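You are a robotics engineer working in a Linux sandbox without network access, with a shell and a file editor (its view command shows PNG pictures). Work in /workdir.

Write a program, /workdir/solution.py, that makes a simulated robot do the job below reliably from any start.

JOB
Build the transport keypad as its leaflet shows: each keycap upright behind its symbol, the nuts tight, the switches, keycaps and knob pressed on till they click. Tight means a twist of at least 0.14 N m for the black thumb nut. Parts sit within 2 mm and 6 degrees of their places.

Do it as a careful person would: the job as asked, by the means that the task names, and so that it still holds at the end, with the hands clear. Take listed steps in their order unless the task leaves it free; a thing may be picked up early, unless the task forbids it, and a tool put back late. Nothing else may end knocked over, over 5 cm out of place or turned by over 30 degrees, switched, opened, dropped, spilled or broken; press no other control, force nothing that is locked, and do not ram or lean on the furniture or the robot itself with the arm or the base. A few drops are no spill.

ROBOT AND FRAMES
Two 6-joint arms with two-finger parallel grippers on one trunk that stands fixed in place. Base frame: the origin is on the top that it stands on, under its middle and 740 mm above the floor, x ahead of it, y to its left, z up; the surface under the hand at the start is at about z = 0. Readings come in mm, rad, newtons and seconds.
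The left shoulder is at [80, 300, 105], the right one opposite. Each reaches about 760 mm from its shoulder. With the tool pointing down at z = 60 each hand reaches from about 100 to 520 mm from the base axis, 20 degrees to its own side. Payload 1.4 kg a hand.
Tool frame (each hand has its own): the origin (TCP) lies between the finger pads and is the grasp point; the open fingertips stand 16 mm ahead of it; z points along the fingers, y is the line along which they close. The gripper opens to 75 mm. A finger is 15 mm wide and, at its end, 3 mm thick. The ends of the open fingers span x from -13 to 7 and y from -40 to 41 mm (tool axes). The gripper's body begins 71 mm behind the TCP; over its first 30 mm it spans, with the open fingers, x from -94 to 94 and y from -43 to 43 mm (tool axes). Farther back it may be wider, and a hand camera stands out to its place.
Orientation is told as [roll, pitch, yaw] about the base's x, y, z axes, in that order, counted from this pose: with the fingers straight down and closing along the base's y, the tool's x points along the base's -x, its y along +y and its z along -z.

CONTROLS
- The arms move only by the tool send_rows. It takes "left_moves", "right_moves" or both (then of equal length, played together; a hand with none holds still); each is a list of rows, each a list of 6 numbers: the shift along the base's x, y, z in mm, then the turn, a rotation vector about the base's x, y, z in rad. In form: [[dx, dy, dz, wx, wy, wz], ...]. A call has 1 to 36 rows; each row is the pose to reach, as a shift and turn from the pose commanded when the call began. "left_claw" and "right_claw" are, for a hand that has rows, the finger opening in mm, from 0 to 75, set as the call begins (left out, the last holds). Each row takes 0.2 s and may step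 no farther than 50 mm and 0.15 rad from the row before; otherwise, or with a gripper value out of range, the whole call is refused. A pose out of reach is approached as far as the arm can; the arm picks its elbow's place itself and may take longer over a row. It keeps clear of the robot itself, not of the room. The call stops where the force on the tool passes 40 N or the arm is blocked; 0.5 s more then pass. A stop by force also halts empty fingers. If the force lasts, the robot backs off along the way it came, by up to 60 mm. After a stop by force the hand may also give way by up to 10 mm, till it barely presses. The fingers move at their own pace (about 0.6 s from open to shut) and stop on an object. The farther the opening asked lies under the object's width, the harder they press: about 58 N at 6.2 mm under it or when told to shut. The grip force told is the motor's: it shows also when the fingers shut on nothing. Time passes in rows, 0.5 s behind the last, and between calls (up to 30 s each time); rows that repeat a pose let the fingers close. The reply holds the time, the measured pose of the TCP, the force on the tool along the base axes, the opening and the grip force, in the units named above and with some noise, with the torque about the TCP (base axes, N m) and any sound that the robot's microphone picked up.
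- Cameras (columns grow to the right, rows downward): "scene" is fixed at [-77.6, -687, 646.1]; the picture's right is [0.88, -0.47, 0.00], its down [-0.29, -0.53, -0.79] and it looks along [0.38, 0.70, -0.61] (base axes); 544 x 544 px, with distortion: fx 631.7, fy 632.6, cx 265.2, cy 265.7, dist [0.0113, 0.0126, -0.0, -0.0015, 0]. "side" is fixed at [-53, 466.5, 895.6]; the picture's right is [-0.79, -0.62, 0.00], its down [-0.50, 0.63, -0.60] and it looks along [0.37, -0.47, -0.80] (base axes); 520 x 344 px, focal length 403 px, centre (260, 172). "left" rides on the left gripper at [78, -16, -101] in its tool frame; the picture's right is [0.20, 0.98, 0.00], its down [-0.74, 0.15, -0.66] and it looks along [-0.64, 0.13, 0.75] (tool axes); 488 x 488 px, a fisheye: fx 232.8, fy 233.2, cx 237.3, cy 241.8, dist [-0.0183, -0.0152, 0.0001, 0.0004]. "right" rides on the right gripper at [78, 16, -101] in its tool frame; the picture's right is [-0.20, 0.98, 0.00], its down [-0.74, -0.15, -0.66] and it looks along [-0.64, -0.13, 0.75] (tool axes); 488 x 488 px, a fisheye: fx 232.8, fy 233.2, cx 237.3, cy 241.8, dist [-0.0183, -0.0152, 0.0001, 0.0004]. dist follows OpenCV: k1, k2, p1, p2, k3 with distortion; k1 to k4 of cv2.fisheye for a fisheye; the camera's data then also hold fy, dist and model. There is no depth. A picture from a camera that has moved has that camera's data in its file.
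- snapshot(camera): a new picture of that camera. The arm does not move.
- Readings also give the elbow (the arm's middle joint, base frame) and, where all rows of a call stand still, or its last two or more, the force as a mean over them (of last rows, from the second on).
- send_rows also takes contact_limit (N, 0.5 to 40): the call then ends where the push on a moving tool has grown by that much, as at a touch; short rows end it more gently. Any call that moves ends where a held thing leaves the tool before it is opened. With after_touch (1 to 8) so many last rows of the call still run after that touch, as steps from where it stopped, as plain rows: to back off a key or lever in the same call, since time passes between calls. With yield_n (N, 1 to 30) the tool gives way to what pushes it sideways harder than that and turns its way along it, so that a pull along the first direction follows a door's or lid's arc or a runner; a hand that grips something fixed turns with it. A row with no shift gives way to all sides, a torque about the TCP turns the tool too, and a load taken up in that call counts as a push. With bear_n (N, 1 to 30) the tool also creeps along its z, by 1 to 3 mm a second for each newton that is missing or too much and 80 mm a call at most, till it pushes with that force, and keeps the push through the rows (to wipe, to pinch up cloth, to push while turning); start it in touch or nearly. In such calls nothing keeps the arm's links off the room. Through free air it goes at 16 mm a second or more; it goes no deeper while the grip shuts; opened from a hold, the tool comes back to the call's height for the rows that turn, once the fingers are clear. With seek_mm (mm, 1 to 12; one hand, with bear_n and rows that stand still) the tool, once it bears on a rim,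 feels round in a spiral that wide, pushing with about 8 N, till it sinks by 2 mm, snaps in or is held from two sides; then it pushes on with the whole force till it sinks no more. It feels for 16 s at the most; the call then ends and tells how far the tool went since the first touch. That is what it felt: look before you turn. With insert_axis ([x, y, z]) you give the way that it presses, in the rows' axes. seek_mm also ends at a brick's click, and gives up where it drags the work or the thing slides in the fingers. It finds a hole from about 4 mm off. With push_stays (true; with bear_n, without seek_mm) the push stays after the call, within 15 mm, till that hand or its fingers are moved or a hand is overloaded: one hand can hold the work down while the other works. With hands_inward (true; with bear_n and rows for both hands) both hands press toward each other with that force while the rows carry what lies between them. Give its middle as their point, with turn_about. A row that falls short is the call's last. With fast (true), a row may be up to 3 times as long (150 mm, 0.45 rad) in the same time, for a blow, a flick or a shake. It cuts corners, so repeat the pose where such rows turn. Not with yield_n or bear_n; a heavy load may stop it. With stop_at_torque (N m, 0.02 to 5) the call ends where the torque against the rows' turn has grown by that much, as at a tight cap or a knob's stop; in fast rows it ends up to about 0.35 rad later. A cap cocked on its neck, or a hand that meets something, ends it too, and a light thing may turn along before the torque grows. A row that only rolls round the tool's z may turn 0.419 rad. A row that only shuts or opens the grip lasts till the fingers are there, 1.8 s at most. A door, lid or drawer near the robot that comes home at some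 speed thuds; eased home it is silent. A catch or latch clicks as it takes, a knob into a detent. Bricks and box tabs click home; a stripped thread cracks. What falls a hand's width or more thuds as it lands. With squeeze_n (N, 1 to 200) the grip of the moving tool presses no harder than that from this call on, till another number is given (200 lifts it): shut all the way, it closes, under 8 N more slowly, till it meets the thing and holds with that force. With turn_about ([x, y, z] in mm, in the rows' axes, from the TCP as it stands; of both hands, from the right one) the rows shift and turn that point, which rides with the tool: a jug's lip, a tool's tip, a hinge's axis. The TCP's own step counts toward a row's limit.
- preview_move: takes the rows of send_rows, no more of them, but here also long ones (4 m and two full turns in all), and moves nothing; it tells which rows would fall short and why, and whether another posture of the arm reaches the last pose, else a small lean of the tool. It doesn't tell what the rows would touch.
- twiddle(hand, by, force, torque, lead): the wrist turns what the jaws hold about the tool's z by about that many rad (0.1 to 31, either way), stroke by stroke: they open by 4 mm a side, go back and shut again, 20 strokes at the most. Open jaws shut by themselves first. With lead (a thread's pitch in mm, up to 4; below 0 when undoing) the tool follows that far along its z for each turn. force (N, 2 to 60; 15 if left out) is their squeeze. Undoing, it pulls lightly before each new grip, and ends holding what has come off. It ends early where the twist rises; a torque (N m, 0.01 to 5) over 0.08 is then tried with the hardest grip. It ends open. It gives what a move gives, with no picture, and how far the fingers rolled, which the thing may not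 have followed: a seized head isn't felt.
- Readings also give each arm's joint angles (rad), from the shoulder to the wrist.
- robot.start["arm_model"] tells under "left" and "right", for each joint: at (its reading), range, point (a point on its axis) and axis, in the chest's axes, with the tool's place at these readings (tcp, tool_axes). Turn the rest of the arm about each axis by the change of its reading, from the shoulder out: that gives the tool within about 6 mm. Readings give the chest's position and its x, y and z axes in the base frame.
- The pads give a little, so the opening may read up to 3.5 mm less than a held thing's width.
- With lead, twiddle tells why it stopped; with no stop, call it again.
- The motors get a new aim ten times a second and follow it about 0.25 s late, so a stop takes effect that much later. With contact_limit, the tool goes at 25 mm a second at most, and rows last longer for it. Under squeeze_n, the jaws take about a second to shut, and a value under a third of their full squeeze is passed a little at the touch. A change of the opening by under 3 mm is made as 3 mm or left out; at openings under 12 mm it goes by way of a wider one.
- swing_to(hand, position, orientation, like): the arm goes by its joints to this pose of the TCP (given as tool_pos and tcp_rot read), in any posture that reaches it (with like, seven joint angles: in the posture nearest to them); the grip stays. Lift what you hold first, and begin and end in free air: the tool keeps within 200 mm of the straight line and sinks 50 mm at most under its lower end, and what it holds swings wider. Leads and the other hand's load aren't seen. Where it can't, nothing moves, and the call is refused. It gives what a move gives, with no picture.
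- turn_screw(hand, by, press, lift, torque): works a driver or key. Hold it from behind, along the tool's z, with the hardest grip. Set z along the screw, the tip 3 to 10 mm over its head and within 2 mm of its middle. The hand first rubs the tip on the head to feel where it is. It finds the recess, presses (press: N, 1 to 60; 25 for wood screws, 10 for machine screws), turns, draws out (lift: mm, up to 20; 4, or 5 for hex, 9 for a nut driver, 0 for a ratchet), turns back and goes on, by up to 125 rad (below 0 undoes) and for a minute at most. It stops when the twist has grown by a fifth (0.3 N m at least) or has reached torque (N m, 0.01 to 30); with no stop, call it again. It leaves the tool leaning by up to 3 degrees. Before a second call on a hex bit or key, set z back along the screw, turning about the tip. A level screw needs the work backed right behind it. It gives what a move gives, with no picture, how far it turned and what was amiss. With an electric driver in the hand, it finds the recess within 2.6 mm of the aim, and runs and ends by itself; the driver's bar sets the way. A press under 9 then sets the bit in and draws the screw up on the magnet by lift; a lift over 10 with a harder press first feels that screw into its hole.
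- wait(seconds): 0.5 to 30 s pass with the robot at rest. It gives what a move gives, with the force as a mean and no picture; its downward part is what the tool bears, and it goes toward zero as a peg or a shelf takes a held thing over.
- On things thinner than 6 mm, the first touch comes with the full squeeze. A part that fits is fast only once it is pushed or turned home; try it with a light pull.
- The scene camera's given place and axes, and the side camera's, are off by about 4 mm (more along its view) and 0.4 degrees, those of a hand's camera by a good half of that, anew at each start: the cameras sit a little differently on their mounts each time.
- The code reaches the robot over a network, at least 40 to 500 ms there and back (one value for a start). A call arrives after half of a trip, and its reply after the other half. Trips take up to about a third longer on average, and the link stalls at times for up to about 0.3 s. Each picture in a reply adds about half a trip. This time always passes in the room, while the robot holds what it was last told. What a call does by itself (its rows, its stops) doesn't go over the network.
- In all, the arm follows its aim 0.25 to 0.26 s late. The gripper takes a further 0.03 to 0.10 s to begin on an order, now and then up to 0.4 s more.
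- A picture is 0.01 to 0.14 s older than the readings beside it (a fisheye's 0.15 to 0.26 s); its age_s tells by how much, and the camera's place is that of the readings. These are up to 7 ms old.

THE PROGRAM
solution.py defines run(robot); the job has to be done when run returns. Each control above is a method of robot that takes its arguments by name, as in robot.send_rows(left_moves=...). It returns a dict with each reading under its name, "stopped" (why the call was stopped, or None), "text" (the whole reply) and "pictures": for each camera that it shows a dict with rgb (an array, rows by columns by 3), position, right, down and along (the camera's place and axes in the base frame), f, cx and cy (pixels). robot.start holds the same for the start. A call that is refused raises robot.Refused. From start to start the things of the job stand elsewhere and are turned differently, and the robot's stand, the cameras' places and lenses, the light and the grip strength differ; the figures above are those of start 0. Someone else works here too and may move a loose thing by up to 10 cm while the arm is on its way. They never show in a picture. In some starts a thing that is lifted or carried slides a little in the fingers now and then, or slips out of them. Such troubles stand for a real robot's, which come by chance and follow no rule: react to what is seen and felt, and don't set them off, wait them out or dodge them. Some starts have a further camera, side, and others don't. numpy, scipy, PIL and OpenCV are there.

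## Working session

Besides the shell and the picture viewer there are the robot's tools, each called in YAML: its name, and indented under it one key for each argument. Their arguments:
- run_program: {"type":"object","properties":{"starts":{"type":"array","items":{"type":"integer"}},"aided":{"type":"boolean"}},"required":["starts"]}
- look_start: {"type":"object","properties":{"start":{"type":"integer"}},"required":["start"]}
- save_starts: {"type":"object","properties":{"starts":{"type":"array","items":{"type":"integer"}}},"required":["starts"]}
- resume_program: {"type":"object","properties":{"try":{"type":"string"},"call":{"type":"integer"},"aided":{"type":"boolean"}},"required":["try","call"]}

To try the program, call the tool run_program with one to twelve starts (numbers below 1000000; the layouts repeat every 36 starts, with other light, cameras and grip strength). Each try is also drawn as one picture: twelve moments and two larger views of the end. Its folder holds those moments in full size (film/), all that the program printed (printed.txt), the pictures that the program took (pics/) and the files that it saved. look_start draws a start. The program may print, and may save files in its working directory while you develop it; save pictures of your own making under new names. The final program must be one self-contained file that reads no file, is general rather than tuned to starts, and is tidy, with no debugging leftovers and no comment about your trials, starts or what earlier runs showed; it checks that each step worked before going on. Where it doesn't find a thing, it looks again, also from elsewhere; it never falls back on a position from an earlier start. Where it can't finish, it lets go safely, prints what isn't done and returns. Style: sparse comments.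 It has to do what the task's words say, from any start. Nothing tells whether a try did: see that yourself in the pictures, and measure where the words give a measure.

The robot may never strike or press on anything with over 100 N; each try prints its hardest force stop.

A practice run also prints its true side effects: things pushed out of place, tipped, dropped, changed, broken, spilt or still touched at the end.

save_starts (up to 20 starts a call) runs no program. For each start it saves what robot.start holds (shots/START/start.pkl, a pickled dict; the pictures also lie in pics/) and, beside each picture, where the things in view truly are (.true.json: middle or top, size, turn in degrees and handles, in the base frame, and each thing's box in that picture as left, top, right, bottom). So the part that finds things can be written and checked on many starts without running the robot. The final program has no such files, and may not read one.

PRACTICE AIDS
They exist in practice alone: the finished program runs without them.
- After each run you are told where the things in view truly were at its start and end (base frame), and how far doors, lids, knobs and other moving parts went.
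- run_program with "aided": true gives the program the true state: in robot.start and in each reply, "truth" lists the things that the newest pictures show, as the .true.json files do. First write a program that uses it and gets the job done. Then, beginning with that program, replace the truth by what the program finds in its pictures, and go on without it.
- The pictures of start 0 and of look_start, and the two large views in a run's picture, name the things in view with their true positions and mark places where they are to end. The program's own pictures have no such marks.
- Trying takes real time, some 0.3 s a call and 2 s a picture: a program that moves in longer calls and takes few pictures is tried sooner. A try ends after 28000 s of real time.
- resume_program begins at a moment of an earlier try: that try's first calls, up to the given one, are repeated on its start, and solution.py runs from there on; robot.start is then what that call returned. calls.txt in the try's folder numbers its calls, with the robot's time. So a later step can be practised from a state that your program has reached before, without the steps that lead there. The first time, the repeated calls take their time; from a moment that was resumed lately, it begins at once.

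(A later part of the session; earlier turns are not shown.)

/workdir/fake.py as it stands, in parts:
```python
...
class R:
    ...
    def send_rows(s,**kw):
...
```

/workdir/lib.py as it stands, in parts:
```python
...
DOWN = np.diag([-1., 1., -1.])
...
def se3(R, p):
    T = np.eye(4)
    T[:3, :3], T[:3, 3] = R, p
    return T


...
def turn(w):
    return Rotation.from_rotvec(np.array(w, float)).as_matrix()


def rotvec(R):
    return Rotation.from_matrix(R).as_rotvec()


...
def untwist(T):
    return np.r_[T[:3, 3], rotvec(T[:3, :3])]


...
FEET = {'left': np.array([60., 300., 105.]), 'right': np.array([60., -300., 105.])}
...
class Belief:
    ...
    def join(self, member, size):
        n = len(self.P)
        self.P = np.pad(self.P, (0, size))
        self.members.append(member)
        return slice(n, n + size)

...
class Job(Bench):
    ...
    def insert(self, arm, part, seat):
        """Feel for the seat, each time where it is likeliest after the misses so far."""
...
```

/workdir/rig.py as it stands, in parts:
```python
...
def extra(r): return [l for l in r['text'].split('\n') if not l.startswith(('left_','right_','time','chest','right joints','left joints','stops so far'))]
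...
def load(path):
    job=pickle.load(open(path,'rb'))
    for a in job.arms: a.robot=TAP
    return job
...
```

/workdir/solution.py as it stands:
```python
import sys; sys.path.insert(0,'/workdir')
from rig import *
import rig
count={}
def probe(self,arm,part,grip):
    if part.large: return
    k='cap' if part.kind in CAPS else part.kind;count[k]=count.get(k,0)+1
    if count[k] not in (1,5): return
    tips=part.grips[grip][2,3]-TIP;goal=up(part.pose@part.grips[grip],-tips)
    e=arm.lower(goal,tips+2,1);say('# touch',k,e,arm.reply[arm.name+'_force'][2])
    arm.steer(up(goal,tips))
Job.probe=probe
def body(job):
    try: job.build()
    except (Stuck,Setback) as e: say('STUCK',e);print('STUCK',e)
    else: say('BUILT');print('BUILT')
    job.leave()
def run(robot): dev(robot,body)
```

```bash
cd /workdir; cat src/g_see.py src/h_plan.py
```

```text
# ---------------------------------------------------------------- measuring

LARGE = {'base': (BASE_TOP, LYING), 'board': (18, (10, 10, 8, .2, .12, .1)), 'plate': (RAIL_TOP + PLATE, (10, 10, .3, .004, .004, .1))}
NEAR = 240


def tint(rgb):
    light = np.log(np.maximum(rgb, 0) + 10.)
    return light - light.mean(-1, keepdims=True)


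def material(tints):
    return norm(tints[..., None, :] - tint(np.array([TABLE, WOOD, NAVY, GREEN]))).argmin(-1)


def colour_cast(pic):
    """How a camera tints the grey table top."""
    rgb = pic.rgb[20:240:3, 60:-60:3].reshape(-1, 3)
    tints, cast = tint(rgb[rgb.min(1) > 50]) - tint(TABLE), np.zeros(3)
    for radius in (0.2, 0.15, 0.1):
        cast = np.median(np.vstack([tints[norm(tints - cast) < radius], cast]), 0)
    return cast


def roughness(thing, Z):
    """What no picture tells better: in a small thing, an error of size passes for distance."""
    coarse = 0.4 / thing.size[0]
    ray = np.r_[inv(Z)[:3, 3] * coarse, 0, 0, 0]
    return covariance(np.maximum(FLOOR, np.repeat([0, coarse], 3))) + np.outer(ray, ray)


class View:
    """One picture of a hand's camera, against which things are measured."""

    def __init__(self, arm, things, pic=None):
        self.arm, self.things, self.pic = arm, things, pic or arm.picture()

    @property
    def camera(self):
        return self.arm.pose @ self.arm.lens

    def scene(self, *without):
        to_camera = inv(self.camera)
        return [(fingers(self.arm.width, 1.2), inv(self.arm.lens))] + [
            (t.shape, to_camera @ t.pose) for t in self.things if t.known and t not in without]

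    def accept(self, H, fit, floor):
        blunt = inv(np.eye(6) + fit.info @ covariance(floor))
        self.arm.belief.update(H, blunt @ fit.info, blunt @ fit.pull)

    def fit_fingers(self):
        Z, P = inv(self.arm.lens), self.arm.belief.P
        H = np.zeros((6, len(P)))
        H[:, self.arm.slot][:, 30:] = -carry(Z)
        fit = Fit(self.pic, fingers(self.arm.width), Z, H @ P @ H.T + covariance(FLOOR), ground=(150, 130, 100), reach=(8, 4, 2))
        if fit.score > 0.5:
            self.accept(H, fit, FLOOR)

    def fit(self, thing):
        Z = inv(self.camera) @ thing.pose
        H = thing.jacobian() - carry(Z) @ self.arm.camera_jacobian()
        S = H @ self.arm.belief.P @ H.T
        doubt, others = np.sqrt(np.diag(S)) * np.repeat([1, thing.size[0] / 2], 3), self.scene(thing)
        S = S + roughness(thing, Z)
        start = search(self.pic, thing.shape, Z, np.clip(3 * doubt[:2].max(), 4, 16), others, TABLE)[1]
        tries = [(start, (3, 2, 2))]
        if thing.large and doubt.max() > 1.5:
            tries += [(T, (12, 8, 5, 3, 2)) for T in (start, Z)]
        fit = max((Fit(self.pic, thing.shape, Z, S, others, TABLE, reach, T) for T, reach in tries), key=lambda f: f.count)
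        step = untwist(inv(Z) @ fit.T)
        fit.surprise = step @ np.linalg.solve(S, step)
        return H, fit

    def see(self, thing, least=0.42):
        """Measure a thing where it is expected, or else as far off as it may have shifted."""
        belief, enough = thing.belief, 12
        kept = belief.P.copy()
        for scale in (0, 1, 15):
            thing.loosen(scale * thing.play)
            H, fit = self.fit(thing)
            if fit.score > least and fit.count > enough and fit.surprise < 25:
                self.accept(H, fit, roughness(thing, inv(self.camera) @ thing.pose))
                return True
            if fit.surprise < 25:
                enough, least = max(enough, 1.3 * fit.count), max(least, 0.5)
        belief.P = kept
        return False

    def covers(self, thing):
        """Whether enough of a thing shows near by to judge it."""
        x, y = np.meshgrid(*[np.linspace(-0.4, 0.4, 5) * side for side in thing.size[:2]])
        P = apply(inv(self.camera) @ thing.pose, np.stack([x, y, 0 * x + 8 * (not thing.large)], -1).reshape(-1, 3))
        hidden = cast(self.scene(thing), unit(P))[0] < norm(P) - 15
        shows = self.pic.inside(self.pic.pixel(P), 10) & ~hidden & (norm(P) < NEAR + 110 * thing.large)
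        return shows.mean() > (0.5 if thing.large else 0.9)

    def trial(self, thing, T, spread):
        """How a loose thing would fit if it lay near T; what is believed stays as it is."""
        belief = thing.belief
        kept = thing.T, belief.P.copy()
        thing.put(T, spread)
        fit = self.fit(thing)[1]
        thing.T, belief.P = kept
        return fit

    def rivals(self, thing, T):
        """Poses in which a large thing looks much as it does at T."""
        shifts = (0, 23, -23, 46, -46) if thing.kind in ('plate', 'board') else (0,)
        return [T @ at(x, yaw=yaw) for x in shifts for yaw in (0, np.pi)[:1 + (thing.kind in LARGE)]]

    def confirm(self, part):
        """See a loose part, making sure of its kind and of which way round it lies; it is lost if it isn't there."""
        if part.large:
            poses, spread = self.rivals(part, part.T), LARGE[part.kind][1]
            merits = np.array([self.trial(part, T, np.array(spread) / 3).count for T in poses])
            merits[0] *= 1.02
        else:
            turns, spread = at(yaw=np.arange(max(4 // part.turns, 1)) * np.pi / 2), LYING
            fitted = self.camera @ self.trial(part, part.T, (2, 2, .5, .01, .01, .1)).T
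            poses, merits = part.T @ turns, -np.array([self.unlike(part, T) for T in fitted @ turns])
            note('unlike', part.kind, -merits)
        if merits.argmax():
            part.put(poses[merits.argmax()], spread)
        if (part.large or merits.max() > -0.5) and self.see(part):
            return True
        part.lose()
        return False

    def overhead(self, z, grain, far):
        """The picture laid onto a level plane: places, colours, and colours and heights as expected."""
        C, steps = self.camera, np.arange(-far, far, grain)
        P = np.stack(np.broadcast_arrays(C[0, 3] + steps, C[1, 3] + steps[:, None], z), -1)
        rays = unit(apply(inv(C), P))
        uv = self.pic.pixel(rays)
        depth, expected = np.full(P.shape[:2], np.inf), np.full(P.shape, -1.)
        k = self.pic.inside(uv) & (norm(P - C[:3, 3]) < np.hypot(far, C[2, 3]))
        depth[k], expected[k], _ = cast(self.scene(), rays[k], TABLE)
        height = np.maximum(C[2, 3] + (rays @ C[2, :3]) * depth, 0)
        return P, self.pic.sample(uv), expected, np.where(expected[..., 0] < 0, np.inf, height)

    def find_large(self, thing, z, spread, within=np.inf):
        """Look for a thing's rectangle where its colour shows unexplained."""
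        P, rgb, expected, height = self.overhead(z, 4, 480)
        own = material(tint(thing.shape[0].colours[-1]))
        evidence = np.where(material(tint(rgb) - self.arm.cast) == own, material(tint(expected)) != own, -1.) * (height < z + 2)
        steps = np.arange(-10 - thing.size[0] // 6, 11 + thing.size[0] // 6) * 4
        best, covered = (0.4, None), any(t.parent is thing for t in self.things)
        for yaw in np.arange(-90, 90, 3) * DEG:
            edge = (abs(np.stack(np.meshgrid(steps, steps), -1) @ rz(yaw)[:2, :2]) - thing.size[:2] / 2).max(-1)
            inner, outer = (edge < 0) & (edge > -12 if covered else True), (edge > 4) & (edge < 16)
            match = cv2.filter2D(evidence, -1, (inner / inner.sum() - outer / outer.sum()) / 2, borderType=cv2.BORDER_CONSTANT)
            if match.max() > best[0] and abs(yaw) < within:
                best = match.max(), at(*P.reshape(-1, 3)[match.argmax(), :2], z * (z > BASE_TOP), yaw)
        if best[1] is None:
            return
        thing.put(max(self.rivals(thing, best[1]), key=lambda T: self.trial(thing, T, spread).count), spread)
        if not self.see(thing, 0.55):
            thing.T = None

    def spots(self):
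        """Places, best first, where something small shows that is not known."""
        P, rgb, _, height = self.overhead(16, 2, 220)
        light = np.log(rgb + 10.) - np.log(cv2.medianBlur(rgb.astype(np.uint8), 25) + 10.)
        odd = norm(light - 0.7 * light.mean(-1, keepdims=True)) * ~ndimage.binary_dilation(height > TRAY_TOP + 1, iterations=2)
        odd = ndimage.gaussian_filter(np.minimum(odd, 0.35), 2.5)
        peaks = (odd == ndimage.maximum_filter(odd, 11)) & (odd > 0.1) & (norm(P - self.camera[:3, 3]) < NEAR)
        return P[peaks][np.argsort(-odd[peaks])]

    def unlike(self, thing, T, blur=0.):
        """How far the picture's colours lie from those of a small thing at T."""
        Z, steps = inv(self.camera) @ T, np.linspace(-7, 7, 19)
        rays = unit(apply(Z, np.stack(np.broadcast_arrays(steps, steps[:, None], min(thing.size[2], 15) - 1), -1)))
        _, colour, owner = cast([(thing.shape, Z), (fingers(self.arm.width, 1.2), inv(self.arm.lens))], rays.reshape(-1, 3))
        k = ((owner == 0) & ~np.isnan(colour[:, 0])).reshape(rays.shape[:2])
        if k.mean() < 0.6:
            return np.inf
        soft = lambda rgb, sigma: ndimage.gaussian_filter(np.where(k[..., None], rgb, 0), (sigma, sigma, 0))[k] / \
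            ndimage.gaussian_filter(k * 1., sigma)[k, None]
        seen, meant = self.pic.sample(self.pic.pixel(rays)), colour.reshape(rays.shape)
        light = np.log((soft(seen, blur) + 20).mean(1) / (soft(meant, np.hypot(norm(Z[:3, 3]) / 200, blur)) + 20).mean(1))
        hue = norm(tint(soft(seen, blur + 3)) - self.arm.cast - tint(soft(meant, blur + 3))).mean()
        return hue + 0.5 * light.std() + 0.2 * max(abs(light.mean()) - 0.3, 0)

    def find_small(self, parts, wanted, ground):
        """Try each kind of part on every unexplained spot."""
        kinds = {part.kind: part for part in parts}.values()
        for x, y, _ in self.spots()[:14]:
            if all(part.T is not None for part in wanted):
                break
            T, guesses, others = at(x, y, ground(x, y)), [], self.scene()
            rough = [self.unlike(part, T, 6) for part in kinds]
            for part in (p for p, o in zip(kinds, rough) if o < min(min(rough) + 0.15, 0.5)):
                yaws = np.arange(0, np.pi / 2 - 0.01, np.pi / 8)[:1 if part.turns > 4 else 4]
                Z = max((search(self.pic, part.shape, Z, 6, others, TABLE) for Z in inv(self.camera) @ T @ at(yaw=yaws)), key=lambda m: m[0])[1]
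                fit = Fit(self.pic, part.shape, Z, (3, 3, 1, .01, .01, .2), others, TABLE, (3, 2, 2))
                for pose in self.camera @ fit.T @ at(yaw=np.arange(max(4 // part.turns, 1)) * np.pi / 2):
                    guesses.append((0.3 * fit.score - self.unlike(part, pose), part.kind, at(*pose[:2, 3], T[2, 3], yaw_of(pose))))
            merit, kind, T = max(guesses, key=lambda g: g[0], default=(-1, None, None))
            missing = [part for part in wanted if part.kind == kind and part.T is None]
            note('spot', round(x), round(y), kind, merit)
            if missing and merit > -0.2:
                missing[0].put(T, LYING)
                if not self.see(missing[0]):
                    missing[0].T = None

# ---------------------------------------------------------------- planning

HULL = np.array([(x, y, z) for x in (-94, 0, 100) for y in (-45, 45) for z in (-71, -115)], float)
HOVER, RISE, RELAY, SPARE = 50, 22, 1.5, 14


def finger_points(width, margin=2.):
    levels = (TIP, -6, 3), (8, -11, 4), (0, -18, 5.5), (-12, -29, 7), (-34, -45, 16)
    return np.array([(x, side * (width / 2 + y), z) for z, back, thick in levels for side in (1, -1)
                     for x in np.linspace(back - margin, 7 + margin, 5) for y in (0, thick + margin)])


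def footprint(thing, margin, step=12):
    """Points all over a thing's underside."""
    x, y = (np.linspace(-half, half, int(2 * half / step) + 2) for half in thing.size[:2] / 2 + margin)
    return np.stack(np.broadcast_arrays(x, y[:, None], thing.bottom), -1).reshape(-1, 3)


def cross_grips(width, tips):
    return [(down(z=tips + TIP, yaw=k * np.pi / 2), width, 0) for k in range(4)]


def edge_grips(depths, pitches):
    return [(se3(ry(pitch * DEG), (x, 0, -depth)) @ down(z=TIP, yaw=yaw), 50, (x / 70) ** 2 + (pitch / 20) ** 2 + cost)
            for x in range(-90, 91, 15) for yaw in (0, np.pi) for pitch in pitches for depth, cost in depths]


class Part(Thing):
    """A thing that is handled.

    ways are (tool pose in its axes, width there, cost). It belongs at seat on home, which it first meets entry higher;
    once it has sunk to within sunk of the seat, forces are tried on it till it clicks."""

    def __init__(self, belief, kind, shape, ways, squeeze, turns=1, home=None, seat=None, entry=0., sunk=0., forces=()):
        super().__init__(belief, kind, shape, turns)
        poses, self.widths, self.costs = map(np.array, zip(*ways[:max(len(ways) // turns, 1)]))
        self.spins = at(yaw=np.arange(turns) * 2 * np.pi / turns)
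        self.grips = self.spins[:, None] @ poses
        self.squeeze, self.home, self.seat, self.entry, self.sunk, self.forces = squeeze, home, seat, entry, sunk, forces
        self.origin, self.done = None, False

    @property
    def nominal(self):
        return self.home.nominal @ self.seat if self.home else np.eye(4)

    @property
    def hover(self):
        return HOVER - self.nominal[2, 3] - self.bottom


class Bench:
    """The work place: what lies where, what the hands reach and how a part can get to its seat."""

    def __init__(self, robot):
        belief = Belief()
        self.arms = [Arm(robot, belief, name) for name in FEET]
        self.trays = [Thing(belief, 'rack', tray_shape((-70, 70))), Thing(belief, 'tray', tray_shape(()))]
        ribs = [(T, (36, 8)[k % 2], 0.5 * (k % 2)) for k, (T, _, _) in enumerate(cross_grips(0, BASE_TOP + 1))]
        spacers = [(down(x, 0, 0.5 + TIP, yaw), 34.5, 2 + (x / 50) ** 2) for x in (-52.5, 16.5) for yaw in (0, np.pi)]
        self.base = base = Part(belief, 'base', base_shape(), ribs, 60)
        self.board = Part(belief, 'board', board_shape(), edge_grips(((4.6, 0), (3.2, 0.5)), (-24, -12, 0, 12, 24)) + spacers, 30,
                          1, base, at(z=BOARD_TOP), STUD_TOP - BOSS_TOP, 2.5)
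        self.plate = plate = Part(belief, 'plate', plate_shape(), edge_grips(((4, 0),), (0,)), 30,
                                  1, base, at(z=PLATE_TOP), STUD_TOP - PLATE_TOP + PLATE, 2.5)
        self.nuts = [Part(belief, 'nut', nut_shape(), cross_grips(20.7, 5.5), 20, 24, base, at(x, 0, PLATE_TOP), STUD_TOP - PLATE_TOP, 9)
                     for x in STUDS]
        self.switches = [Part(belief, 'switch', switch_shape(), cross_grips(13.1, 7.3), 40, 4, plate, at(x, 0, -FLANGE), FLANGE, 2.3, (12, 17, 22))
                         for x in KEYS]
        self.caps = [Part(belief, name, cap_shape(*look), cross_grips(16.9, 3), 30, {'white': 4, 'red': 4, 'purple': 2}.get(name, 1),
                          plate, at(x, 0, 8.2), 3, 3, (13, 18, 23, 26)) for x, (name, look) in zip(KEYS, CAPS.items())]
        self.knob = Part(belief, 'knob', knob_shape(), cross_grips(30.7, 6), 40, 24, self.board, at(ENCODER, 0, 7.8), 10, 5, (13, 18, 23, 27))
        self.small = [*self.nuts, *self.switches, *self.caps, self.knob]
        self.parts = [self.board, plate, *self.small]
        self.things = [*self.trays, base, *self.parts]

    def gap(self, P, *without):
        """How far sets of points stay off the table and the things, up to 20; nothing may pass under a thing."""
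        least = np.minimum(P[..., 2], 20)
        for thing in self.things:
            if not thing.known or thing in without:
                continue
            Q = apply(inv(thing.pose), P)
            near = (abs(Q[..., :2]) < thing.size[:2] / 2 + 20).all(-1)
            Q, apart = Q[near], least[near]
            for s in thing.shape:
                if np.ptp(s.A[:, 2]) > 0.1:
                    apart = np.minimum(apart, (Q @ s.N.T - s.d)[:, s.N[:, 2] > -0.5].max(-1))
            least[near] = apart
        return least.min(-1)

    def inset(self, x, y):
        """How far places lie inside the nearer tray's edge."""
        P = np.stack(np.broadcast_arrays(x, y, 0.), -1)
        return np.max([(t.size[:2] / 2 - abs(apply(inv(t.T), P)[..., :2])).min(-1) if t.T is not None else P[..., 2] - 99
                       for t in self.trays], 0)

    def ground(self, x, y):
        return TRAY_TOP * (self.inset(x, y) > 0)

    def clearance(self, arm, T):
        """How far the gripper's body and the wrist stay off the mast, the other arm, the sides and the leaflet."""
        wrist = apply(T, WRIST)
        motor = wrist + 100 * unit((wrist - FEET[arm.name]) * (1, 1, 0))
        x, y, z = np.moveaxis(np.concatenate([apply(T, HULL), motor[..., None, :]], -2), -1, 0)
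        left, right = (t.T[:2, 3] for t in self.trays)
        middle = (left + right) / 2
        leaflet = np.maximum(middle[0] + 172 + 0.3 * z - x, abs(y - middle[1]) - 260)
        return np.min([np.hypot(x, y) - 45, y * np.sign(FEET[arm.name][1]) + 230, left[1] + 280 - y, y - right[1] + 300, leaflet], 0).min(-1)

    def strain(self, arm, T, rise=0.):
        """The cost of working at tool poses; infinite where they are out of reach or too near the surroundings."""
        room, cost = np.minimum(arm.room(T), arm.room(up(T, rise))), np.full(T.shape[:-2], np.inf)
        clear = self.clearance(arm, T[room > 0])
        cost[room > 0] = np.where(clear > 0, np.exp(-room[room > 0] / 0.1) + np.exp(-abs(clear) / 15), np.inf)
        return cost

    def picking(self, arm, part):
        """The cost of each grip on a part where it lies."""
        T = part.pose @ part.grips
        points = np.array([np.vstack([finger_points(w), finger_points(w + SPARE)]) for w in part.widths])
        gap = self.gap(apply(T, points), part, *self.parts[:(part is not self.base) * (2 - part.large)])
        return self.strain(arm, T, RISE) + part.costs + np.where(gap > -0.3, np.exp(-abs(gap) / 0.7), np.inf)

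    def placing(self, arm, part, poses, ways=slice(None)):
        """The cost of each grip on a part that stands loose at poses."""
        return self.strain(arm, poses[..., None, None, :, :] @ part.grips[:, ways], RISE)

    def seating(self, arm, part, bases, ways=slice(None)):
        """The cost of each grip on a part at its seat. Keys leave room for fingers only across the base; nuts need a stroke."""
        grips = part.nominal @ part.grips[:, ways]
        usable = (abs(grips[..., 1, 1]) > 0.7) | (part.kind == 'nut')
        cost = np.full(bases.shape[:-2] + usable.shape, np.inf)
        cost[..., usable] = self.strain(arm, bases[..., None, :, :] @ grips[usable], part.hover)
        if part.kind == 'nut':
            cost = np.mean([np.roll(cost, k, -2) for k in range(-3, 4)], 0) + np.isinf(cost).mean(-2, keepdims=True) * 3 - 1
        return cost

    def transfer(self, part, putting, poses):
        """The least cost of taking a part straight to each of poses."""
        best = np.full(poses.shape[:-2], np.inf)
        for arm in self.arms:
            cost = self.picking(arm, part).min(0)
            ways = np.argsort(cost)[:min(np.isfinite(cost).sum(), 24)]
            if len(ways):
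                best = np.minimum(best, (putting(arm, part, poses, ways).min(-2) + cost[ways]).min(-1))
        return best

    def best_grip(self, part, putting, pose):
        """Cost, arm and grip for taking a part straight to pose."""
        costs = np.array([self.picking(arm, part) + putting(arm, part, pose).min(0) for arm in self.arms])
        side, spin, way = np.unravel_index(costs.argmin(), costs.shape)
        return costs.min(), self.arms[side], (spin, way)

    def base_place(self):
        """Where on the table the base serves best, all parts considered, or None."""
        poses = at(*np.meshgrid(np.arange(130, 400, 15), np.arange(-240, 241, 15), np.arange(0, 360, 10) * DEG, indexing='ij')[:2], 0,
                   np.arange(0, 360, 10) * DEG).reshape(-1, 4, 4)
        points = footprint(self.base, 10, 30)
        points = points[abs(points[:, :2] / points[-1, :2]).max(1) > 0.99]
        poses = poses[norm(apply(poses, points)[..., :2]).min(-1) > 60]
        poses = poses[self.gap(apply(poses, points), self.base) > 0]
        total = self.transfer(self.base, self.placing, poses)
        for part in self.parts:
            poses, total = poses[np.isfinite(total)], total[np.isfinite(total)]
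            cost = self.transfer(part, self.seating, poses) if part.T is not None else np.inf
            if not part.large or part.T is None:
                cost = np.minimum(cost, RELAY + np.min([self.seating(arm, part, poses).min((-1, -2)) for arm in self.arms], 0))
            total = total + cost * (3 if part.large else 1)
        return poses[total.argmin()] if np.isfinite(total).any() else None

    def stopover(self, part):
        """A free place to which a hand can take a small part and from which a hand can seat it, or None."""
        x, y = (a.ravel() for a in np.meshgrid(np.arange(120., 480, 20), np.arange(-500., 501, 20)))
        places = at(x, y, self.ground(x, y))[abs(self.inset(x, y)) > 15]
        places = places[self.gap(apply(up(places, 1), footprint(part, 24)), part) > 0.5]
        poses = (places[:, None] @ at(yaw=np.arange(0, 2 * np.pi / part.turns - 0.01, np.pi / 6))).reshape(-1, 4, 4)
        onward = [(self.placing(arm, part, poses).min(-2) + self.seating(arm, part, self.base.pose).min(0)).min(-1) for arm in self.arms]
        cost = self.transfer(part, self.placing, poses) + np.min(onward, 0) + norm(poses[:, :2, 3] - part.pose[:2, 3]) / 1000
        return poses[cost.argmin()] if np.isfinite(cost).any() else None

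    def vantage(self, arm, point, roll):
        """A tool pose from which the hand's camera has a near view of a point, and its cost."""
        swing = np.arctan2(*(point - FEET[arm.name])[1::-1])
        options = [(pitch, turned, far) for pitch in (0, 0.2, 0.4, 0.6) for turned in np.arange(-1.5, 1.6, 0.3) for far in (75, 100, 130, 170)]
        T = np.array([se3(rz(swing) @ ry(-pitch) @ rz(turned) @ DOWN, point) @ at(-25, 0, -far) for pitch, turned, far in options])
        pitch, turned, far = np.transpose(options)
        cost = self.strain(arm, T) + pitch + 0.5 * (turned - roll) ** 2 + far / 50
        cost[self.gap(apply(T, finger_points(75))) < 15] = np.inf
        return cost.min(), T[cost.argmin()]

    def route(self, arm, goal):
        """Readings that lead up, across and down to goal, as low and direct as keeps clear of everything."""
        points, ends = finger_points(arm.width + SPARE), (arm.pose, goal)
        if arm.held:
            points = np.vstack([points, apply(arm.held.T, footprint(arm.held, 2))])
        readings, options, bulky = (arm.aim, arm.as_read(goal)), [], arm.held and arm.held.large
        for height, radius in itertools.product((30, 42, 54, 70, 85)[0 if self.base.known else 3:], (500, 330, 280, 230)):
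            above = [stance(arm.name, up(read, max(height - apply(T, points)[:, 2].min(), 0))) for read, T in zip(readings, ends)]
            inward = [np.where(np.arange(6) == 1, np.minimum(s, radius), s) for s in above]
            marks = [drawn_in(arm.name, s) for s in (above[0], *inward, above[1])]
            T = np.array([arm.chain(inverse(arm.name, read))[-1] for read in through(arm.name, marks, 12)])
            margin = min(self.gap(apply(T, points), arm.held).min() - (18 if bulky else 11), self.clearance(arm, T).min() + 3)
            options.append((margin, marks))
            if margin > 0:
                break
        return through(arm.name, [readings[0], *max(options, key=lambda o: o[0])[1], readings[1]], 20 if bulky else 32)
```

```bash
cd /workdir; grep -l twiddle runs/*/calls.txt | head -20; ls runs/018_start259; grep -h -i 'twiddle' runs/*/calls.txt | head -5 | cut -c1-200; ls *.py *.md 2>/dev/null
```

```text
runs/009_start0/calls.txt
calls.pkl
calls.txt
film
film.png
out.txt
pics
pngs.bin
printed.txt
solution.py
views.pkl
103 215.6 s twiddle
105 263.6 s twiddle
ba.py
build.py
cam0.py
dev.py
ev.py
fake.py
k0.py
kin.py
lay0.py
ld.py
lib.py
mont.py
rig.py
rp.py
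show.py
solution.py
t1.py
t10.py
t11.py
t12.py
t13.py
t14.py
t15.py
t16.py
t17.py
t18.py
t19.py
t2.py
t20.py
t21.py
t22.py
t23.py
t24.py
t25.py
t26.py
t3.py
t4.py
t5.py
t6.py
t7.py
t8.py
t9.py
test_a.py
test_b.py
test_c.py
viz.py
```

```bash
cd /workdir; grep -n -i -B3 -A6 'twiddle\|rolled' runs/009_start0/out.txt | grep -v '  fit' | cut -c1-420 | head -50; grep -n -A22 'twiddle' runs/009_start0/solution.py | head -50
```

```text
156-[102 t151] CHECKPOINT c3
157:[103 t216] r twid 0 {'hand': 'right', 'by': 12, 'lead': 0.8, 'torque': 0.2} [129.81  -9.49  39.83] yaw-42.7 tilt1.8 F [0.51 0.75 0.35] w 74.5 0.0 fingers rolled: 3.683 strokes: 4
158-[103 t216] nut [  2.71  -2.71 -19.39]
160:[105 t264] r twid 0 {'hand': 'right', 'by': 12, 'lead': 0.8, 'torque': 0.2} [124.33 -19.42  34.96] yaw29.1 tilt2.1 F [-2.72 -1.78 -0.55] w 31.1 10.6 fingers rolled: 0.0 strokes: 0 stopped: the grip shut on nothing
161-[105 t264] nut [  8.83   8.48 -24.24]
70:        R.take(robot.twiddle(hand='right',by=12,lead=0.8,torque=0.2));say('nut',(inv(base.pose)@nut.pose)[:3,3]-(115,0,STUD_TOP))
71-        View(R,th).fit(base)
72-  finally: finish()
```

```bash
cd /workdir; cat rp.py; cat > t27.py <<'E'
from rig import *
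import re
def chain(run):
    log=pickle.load(open(f'runs/{run}/calls.pkl','rb'))
    return log
for s in sys.argv[1:]:
    run='018_start'+s
    log=chain(run);txt=open(f'runs/{run}/out.txt').read()
    H={int(m[1]):float(m[2]) for m in re.finditer(r'\[(\d+) t\d+\] # stroke \w+ \d+ \d+ h (\S+)',txt)}
    rd=lambda r,n:se3(Rotation.from_euler('xyz',r[n+'_tcp_rot']).as_matrix()@DOWN,r[n+'_tool_pos'])
    aim={n:rd(log[0][2],n) for n in FEET};out=[]
    for i,(k,kw,r) in enumerate(log):
        if k!='send_rows':continue
        n='left' if 'left_moves' in kw else 'right';row=np.array(kw[n+'_moves'][-1])
        aim[n]=se3(turn(row[3:])@aim[n][:3,:3],aim[n][:3,3]+row[:3])
        if r['stopped']:aim[n]=rd(r,n)
        if 'stop_at_torque' in kw and i in H:
            out.append('%.1f:%3.0f:%3.0f:%2.0f'%(H[i],100*r[n+'_ft_torque'][2],1000*(rotvec(rd(r,n)[:3,:3]@aim[n][:3,:3].T)[2]),r[n+'_grip_force']))
    print(s,' | '.join(out[2:19]))
E
python t27.py 252 255 258 259 260 273 285
```

```text
# rp.py RUN START... : replay the survey's pictures through the present code; logs in /tmp/rp/START/out.txt
import rig
from rig import *
from show import load_views,run_dir
from ev import compare
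class FR: Refused=Exception
first=True
def replay(run,st):
    global first
    V=[v for v in load_views(f'{run}:{st}')];r=FR();r.start=pickle.load(open(run_dir(f'{run}:{st}')+'/calls.pkl','rb'))[0][2]
    os.makedirs(f'/tmp/rp/{st}',exist_ok=True);os.chdir(f'/tmp/rp/{st}');rig.VIEWS.clear()
    if first: tap(r);first=False
    else: rig.TAP=Tap(r)
    job=Job(r);V=[v for k,v in enumerate(V) if k not in(0,4)][:18];t0=time.process_time()
    def picture(arm):
        v=V.pop(0);assert v['name']==arm.name;arm.follow(v['read']);arm.play=v['play'];arm.width=v['width'];rig.TAP.n=v['n'];return v['pic']
    def visit(point,roll=0,arms=None):
        if not V: raise StopIteration
        return View(job.arms[V[0]['name']=='right'],job.things)
    Arm.picture=picture;Arm.move=lambda *a,**k:None;job.visit=visit
    try: job.survey()
    except StopIteration: pass
    print(st,st%36,compare(st,[(t.kind,t.T) for t in job.things[2:]]),'%.0fs'%(time.process_time()-t0),flush=True)
    del job.visit;save('job',job);finish(job);return job
if __name__=='__main__':
    for st in sys.argv[2:]: replay(int(sys.argv[1]),int(st))
252 4.4:  1:  3:15 | 4.0:  2:  7:16 | 3.3:  3: 12:16 | 2.9:  3:  3:15 | 2.4:  5: 10:13 | 1.7:  7:  5:15 | 1.2:  5:  7:15 | 0.8: 15: 14:10 | 0.6: 16: 11:11 | 0.6: 14: 12:10 | 0.5:  4:  9:10 | 0.6: 15:  6:12 | 0.6:  9:  9:14 | 0.6:  5: 12:10 | 0.6:  2:  4:10 | 0.6: -1: 12:14 | 0.6: -3:  6:10
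255 5.2:  6:  6: 9 | 4.8:  5:  9:15 | 4.1:  3: 10:17 | 3.6:  5:  7:15 | 3.0:  7: 12: 9 | 2.6:  6:  7:10 | 2.1:  7:  9:15 | 1.6: 17: 23:14 | 1.2: 11: 14:10 | 1.1:  9: 15:15 | 1.0: 16:  6:10 | 1.0:  6: 12:14 | 1.0:  3: 10:10 | 1.0:  8:  7:15 | 1.0: -3:  8:10 | 0.9:  1:  9:15 | 1.6:  3:  4:11
258 4.6:  5: 10:14 | 3.9:  4:  9:13 | 3.3:  4:  5:14 | 3.0:  9:  7:14 | 2.5:  5:  3:13 | 1.6:  3:  9:12 | 1.2:  7: 11:14 | 0.7:  6:  6:14 | 0.4:  0:  9:14 | 0.5:  9: 12:14 | 0.5:  8: 11:14 | 0.2:  5: 10:13 | 0.3: 11:  6:13 | 0.5: -2: 14:16 | 0.4:  9: 12:15 | 0.4:  8: 16:15 | 0.4: 12: 17:16
259 4.3:  2: 11: 9 | 3.7:  4:  8:15 | 3.2:  4:  7:15 | 2.7:  9: 13:14 | 2.2:  4:  6:15 | 1.6:  5:  6:15 | 1.1: 13: 13:18 | 0.6: 21: 20:16 | 5.2: -1:  7:16 | 4.9:  6:  3:15 | 4.3:  4:  7:16 | 4.0:  6:  9:15 | 3.5:  7: 10:15 | 2.8:  0:  6:15 | 2.4:  8:  7:16 | 1.9:  6:  3:10 | 1.5:  6:  8:16
260 4.4:  3:  8:16 | 3.8:  8:  9:16 | 3.3:  2: 13:16 | 2.8:  7: 12:16 | 2.3:  7: 10:15 | 1.6:  9: 10:16 | 1.2: -2:  6:17 | 0.6:  7:  8:10 | 0.5: 10: 11:10 | 0.3:  8: 13:16 | 0.3:  0: 11:10 | 0.4:  9: 13:10 | 0.3:  9: 14:11 | 0.4: 12:  9:12 | 0.4:  7: 19:12 | 0.5: 10: 13:12 | 0.5:  6: 22:15
273 4.1:  9:  9:16 | 3.6:  8: 11:16 | 3.1:  6: 12:17 | 2.6:  2: 12:16 | 2.1:  5: 11:16 | 1.6:  8:  9:17 | 1.0:  5: 15:16 | 0.5:  5: 20:16 | 0.4:  7: 10:15 | 0.4: 10: 13:16 | 0.4: 10: 16:16 | 0.4:  8: 12:15 | 0.3:  9: 18:16 | 0.4: 11: 13:11 | 0.4: 10: 12:12 | 0.6: 14: 14:10 | 0.6: 15: 12:14
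285 4.3:  6: 14:14 | 3.8:  6: 13:15 | 3.3:  6:  9:14 | 2.6:  2: 12:14 | 2.1:  3: 12:14 | 1.6:  6:  8:15 | 1.1:  2: 15:16 | 0.7:  5: 21:16 | 0.4: 11: 13:14 | 0.4: 10: 17:16 | 0.3: 11: 17:16 | 0.4: 21: 19:15 | 5.3:  6:  6:16 | 5.0:  2: 16: 9 | 4.8:  6: 11:10 | 4.3: 10:  6:15 | 3.8:  3:  6:15
```

```bash
cd /workdir; cp solution.py dev_full.py; sed -n '/^\[225 t462/,/^\[236 /p' runs/018_start259/out.txt | grep -v '  fit' | cut -c1-160; sed -n 230,234p runs/018_start259/calls.txt
cat > solution.py <<'E'
import sys; sys.path.insert(0,'/workdir')
from rig import *
def run(robot):
    log=pickle.load(open('/workdir/runs/018_start259/calls.pkl','rb'))
    k,kw,_=log[233];n='left' if 'left_moves' in kw else 'right'
    f=open('out.txt','w')
    rd=lambda r:se3(Rotation.from_euler('xyz',r[n+'_tcp_rot']).as_matrix()@DOWN,r[n+'_tool_pos'])
    aim=rd(log[0][2])
    for kk,w,r in log[:233]:
        if kk=='send_rows' and n+'_moves' in w:
            row=np.array(w[n+'_moves'][-1]);aim=se3(turn(row[3:])@aim[:3,:3],aim[:3,3]+row[:3])
            if r['stopped']:aim=rd(r)
    path=[se3(turn(row[3:])@aim[:3,:3],aim[:3,3]+row[:3]) for row in np.array(kw[n+'_moves'])]
    r=robot.send_rows(**{n+'_moves':[[0]*6]*4,n+'_claw':0},squeeze_n=200)
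    for i,T in enumerate(path):
        row=np.r_[T[:3,3]-aim[:3,3],rotvec(T[:3,:3]@aim[:3,:3].T)].tolist()
        r=robot.send_rows(**{n+'_moves':[row]*4});aim=T if not r['stopped'] else rd(r)
        s=robot.snapshot(camera=n)
        if i==0: print([t for t in s['truth'] if 'nut' in str(t)],file=f)
        tr=[(t['name'][:8],t.get('middle',t.get('top')),t.get('turn')) for t in s['truth'] if 'nut' in t['name'] or 'base' in t['name']]
        print(i,'lag',untwist(inv(rd(r))@aim)*(1,1,1,1e3,1e3,1e3),'Tz',r[n+'_ft_torque'][2],s[n+'_ft_torque'][2],'F',r[n+'_force'],r[n+'_width'],r[n+'_grip_force'],tr,extra(r),file=f,flush=True)
        if r['stopped'] or 'crack' in r['text']: break
E
python - <<'E'
import json,glob
f=sorted(glob.glob('/workdir/shots/0/**/*.true.json',recursive=True))[0];d=json.load(open(f));print(type(d),[x for x in (d if isinstance(d,list) else d.get('things',d)) if 'nut' in str(x)][:1])
E
```

```text
[225 t462] r 33 {'torque': 0.2} [ 100.4 -119.3   48. ] y-45.1 t0.8 F [1.9 2.7 0.4] Tz 0.13 w 21.10 17.50
[225 t462] # stroke True 32 33 h 1.10 -2.16 T 0.13 [ 176.07  -30.41    0.     -0.      0.   -129.94]
[226 t463] r 1  [ 100.5 -119.1   48.1] y-45.2 t0.8 F [ 0.5 -0.5  1.8] Tz 0.05 w 21.10 17.40
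[227 t465] r 3 {'claw': 34.7} [ 100.8 -119.8   47.5] y-45.5 t0.7 F [0.8 0.6 0.7] Tz 0.01 w 35.10 0.10
[228 t469] r 19 {'fast': 1} [ 103.3 -116.8   48.7] y-159.1 t0.5 F [-0.8  0.8  0.4] Tz -0.03 w 35.10 0.00
[230 t471] r 1  [ 102.7 -118.8   49.7] y-159.1 t0.4 F [-0.4  0.8  0.1] Tz 0.02 w 35.10 0.10
[231 t474] r 5 {'n': np.int64(14), 'claw': 0.0} [ 102.3 -118.7   49.9] y-158.8 t0.5 F [-0.1  0.8  0.7] Tz -0.02 w 20.90 14.60
[232 t474] r 1  [ 102.2 -118.3   49.8] y-158.8 t0.2 F [ 1.1 -0.1  2.6] Tz 0.08 w 20.90 14.80
[233 t485] r 33 {'torque': 0.2} [ 102.3 -121.    45.7] y-44.8 t0.5 F [3.  2.2 0.2] Tz 0.21 w 21.10 15.70
[233 t485] # stroke True 32 33 h 0.60 -4.05 T 0.21 [ 176.2   -30.28    0.     -0.      0.   -129.85]
[234 t486] r 1  [ 102.4 -120.7   45.7] y-44.9 t0.5 F [0.6 0.1 1.1] Tz 0.05 w 20.90 15.80
[235 t488] r 3 {'claw': 34.7} [ 102.7 -120.8   45.6] y-45.0 t0.5 F [ 0.3 -0.2  0. ] Tz 0.01 w 34.90 0.00
[236 t489] r 5  [ 102.4 -121.    66. ] y-45.8 t0.5 F [-0.1 -0.3 -0.8] Tz -0.01 w 34.90 0.10
230 470.6 s send_rows
231 473.6 s send_rows
232 474.5 s send_rows
233 485.1 s send_rows
234 486.1 s send_rows
<class 'dict'> [{'name': 'black thumb nut', 'centre': [437.0, -205.0, 15.0], 'size': [22.0, 22.0, 13.0], 'yaw': 101.0, 'tilt': 0, 'foot_top_z': [8.0, 21.0]}]
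```

```bash
cd /workdir; sed -i "s/tr=\[(t\['name'\]\[:8\].*/tr=[(t['name'][:8],t.get('centre'),t.get('yaw')) for t in s['truth'] if ('nut' in t['name'] and t['centre'][2]>30) or 'base' in t['name']]/" solution.py; grep -n "tr=" solution.py; python -c "import ast;ast.parse(open('solution.py').read())"
```

```text
20:        tr=[(t['name'][:8],t.get('centre'),t.get('yaw')) for t in s['truth'] if ('nut' in t['name'] and t['centre'][2]>30) or 'base' in t['name']]
```

resume_program:
  try: "018_start259"
  call: 232
  aided: true

```text
start 259: the program crashed; ended at 478 s after 3 calls; force stops 0; side effects: pad nut0 is still touched; picture: runs/019_start259/film.png
truly, at the start (base frame, mm): keypad base middle [359.0, 35.0, 20.0], turned -8.0 degrees; circuit board middle [338.0, 379.0, 26.0], turned -88.0 degrees; switch plate middle [377.0, 372.0, 19.0], turned -87.0 degrees; black thumb nut middle [404.0, -161.0, 15.0], turned 146.0 degrees; black thumb nut middle [410.0, -207.0, 15.0], turned 176.0 degrees; key switch middle [284.0, 451.0, 16.0], turned -87.0 degrees; key switch middle [288.0, 395.0, 16.0], turned -87.0 degrees; key switch middle [291.0, 339.0, 16.0], turned -87.0 degrees; key switch middle [294.0, 284.0, 16.0], turned -87.0 degrees; key switch middle [226.0, 420.0, 16.0], turned -87.0 degrees; key switch middle [229.0, 364.0, 16.0], turned -87.0 degrees; key switch middle [250.0, 324.0, 16.0], turned 62.0 degrees; grey keycap middle [247.0, -170.0, 13.0], turned -94.0 degrees; blue keycap middle [315.0, -203.0, 13.0], turned -94.0 degrees; green keycap middle [240.0, -282.0, 13.0], turned -94.0 degrees; white keycap middle [308.0, -314.0, 13.0], turned -94.0 degrees
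truly, at the end (base frame, mm): keypad base middle [178.0, -30.0, 20.0], turned -130.0 degrees; circuit board middle [177.0, -30.0, 30.0], turned -130.0 degrees; switch plate middle [178.0, -30.0, 27.0], turned -130.0 degrees; black thumb nut middle [105.0, -118.0, 35.0], turned 71.0 degrees; black thumb nut middle [410.0, -207.0, 15.0], turned 176.0 degrees; key switch middle [284.0, 451.0, 16.0], turned -87.0 degrees; key switch middle [288.0, 395.0, 16.0], turned -87.0 degrees; key switch middle [291.0, 339.0, 16.0], turned -87.0 degrees; key switch middle [294.0, 284.0, 16.0], turned -87.0 degrees; key switch middle [226.0, 420.0, 16.0], turned -87.0 degrees; key switch middle [229.0, 364.0, 16.0], turned -87.0 degrees; key switch middle [250.0, 324.0, 16.0], turned 62.0 degrees; grey keycap middle [247.0, -170.0, 13.0], turned -94.0 degrees; blue keycap middle [315.0, -203.0, 13.0], turned -94.0 degrees; green keycap middle [240.0, -282.0, 13.0], turned -94.0 degrees; white keycap middle [308.0, -314.0, 13.0], turned -94.0 degrees
Traceback (most recent call last):
  File "solution.py", line 21, in run
    print(i,'lag',untwist(inv(rd(r))@aim)*(1,1,1,1e3,1e3,1e3),'Tz',r[n+'_ft_torque'][2],s[n+'_ft_torque'][2],'F',r[n+'_force'],r[n+'_width'],r[n+'_grip_force'],tr,extra(r),file=f,flush=True)
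                                                                                        ~^^^^^^^^^^^^^^^^
KeyError: 'right_ft_torque'
```

```bash
cd /workdir; cat runs/019_start259/out.txt | cut -c1-500; sed -i "s/,s\[n+'_ft_torque'\]\[2\]//" solution.py
```

```text
[{'name': 'black thumb nut', 'centre': [105.0, -118.0, 35.0], 'size': [22.0, 22.0, 13.0], 'yaw': 71.0, 'tilt': 0, 'foot_top_z': [28.0, 41.0]}, {'name': 'black thumb nut', 'centre': [410.0, -207.0, 15.0], 'size': [22.0, 22.0, 13.0], 'yaw': 176.0, 'tilt': 0, 'foot_top_z': [8.0, 21.0]}]
```

resume_program:
  try: "018_start259"
  call: 232
  aided: true

```text
start 259: the program ran to its end; ended at 536 s after 67 calls; force stops 0; side effects: pad nut0 is still touched; picture: runs/020_start259/film.png
truly, at the start (base frame, mm): keypad base middle [359.0, 35.0, 20.0], turned -8.0 degrees; circuit board middle [338.0, 379.0, 26.0], turned -88.0 degrees; switch plate middle [377.0, 372.0, 19.0], turned -87.0 degrees; black thumb nut middle [404.0, -161.0, 15.0], turned 146.0 degrees; black thumb nut middle [410.0, -207.0, 15.0], turned 176.0 degrees; key switch middle [284.0, 451.0, 16.0], turned -87.0 degrees; key switch middle [288.0, 395.0, 16.0], turned -87.0 degrees; key switch middle [291.0, 339.0, 16.0], turned -87.0 degrees; key switch middle [294.0, 284.0, 16.0], turned -87.0 degrees; key switch middle [226.0, 420.0, 16.0], turned -87.0 degrees; key switch middle [229.0, 364.0, 16.0], turned -87.0 degrees; key switch middle [250.0, 324.0, 16.0], turned 62.0 degrees; grey keycap middle [247.0, -170.0, 13.0], turned -94.0 degrees; blue keycap middle [315.0, -203.0, 13.0], turned -94.0 degrees; green keycap middle [240.0, -282.0, 13.0], turned -94.0 degrees; white keycap middle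 [308.0, -314.0, 13.0], turned -94.0 degrees
truly, at the end (base frame, mm): keypad base middle [190.0, -37.0, 20.0], turned -137.0 degrees; circuit board middle [189.0, -37.0, 30.0], turned -137.0 degrees; switch plate middle [190.0, -37.0, 27.0], turned -138.0 degrees; black thumb nut middle [106.0, -115.0, 35.0], turned 22.0 degrees; black thumb nut middle [412.0, -208.0, 15.0], turned 177.0 degrees; key switch middle [284.0, 451.0, 16.0], turned -87.0 degrees; key switch middle [288.0, 395.0, 16.0], turned -87.0 degrees; key switch middle [291.0, 339.0, 16.0], turned -87.0 degrees; key switch middle [294.0, 284.0, 16.0], turned -87.0 degrees; key switch middle [226.0, 420.0, 16.0], turned -87.0 degrees; key switch middle [229.0, 364.0, 16.0], turned -87.0 degrees; key switch middle [250.0, 324.0, 16.0], turned 62.0 degrees; grey keycap middle [249.0, -172.0, 13.0], turned -94.0 degrees; blue keycap middle [317.0, -205.0, 13.0], turned -93.0 degrees; green keycap middle [242.0, -284.0, 13.0], turned -94.0 degrees; white keycap middle [310.0, -316.0, 13.0], turned -93.0 degrees
```

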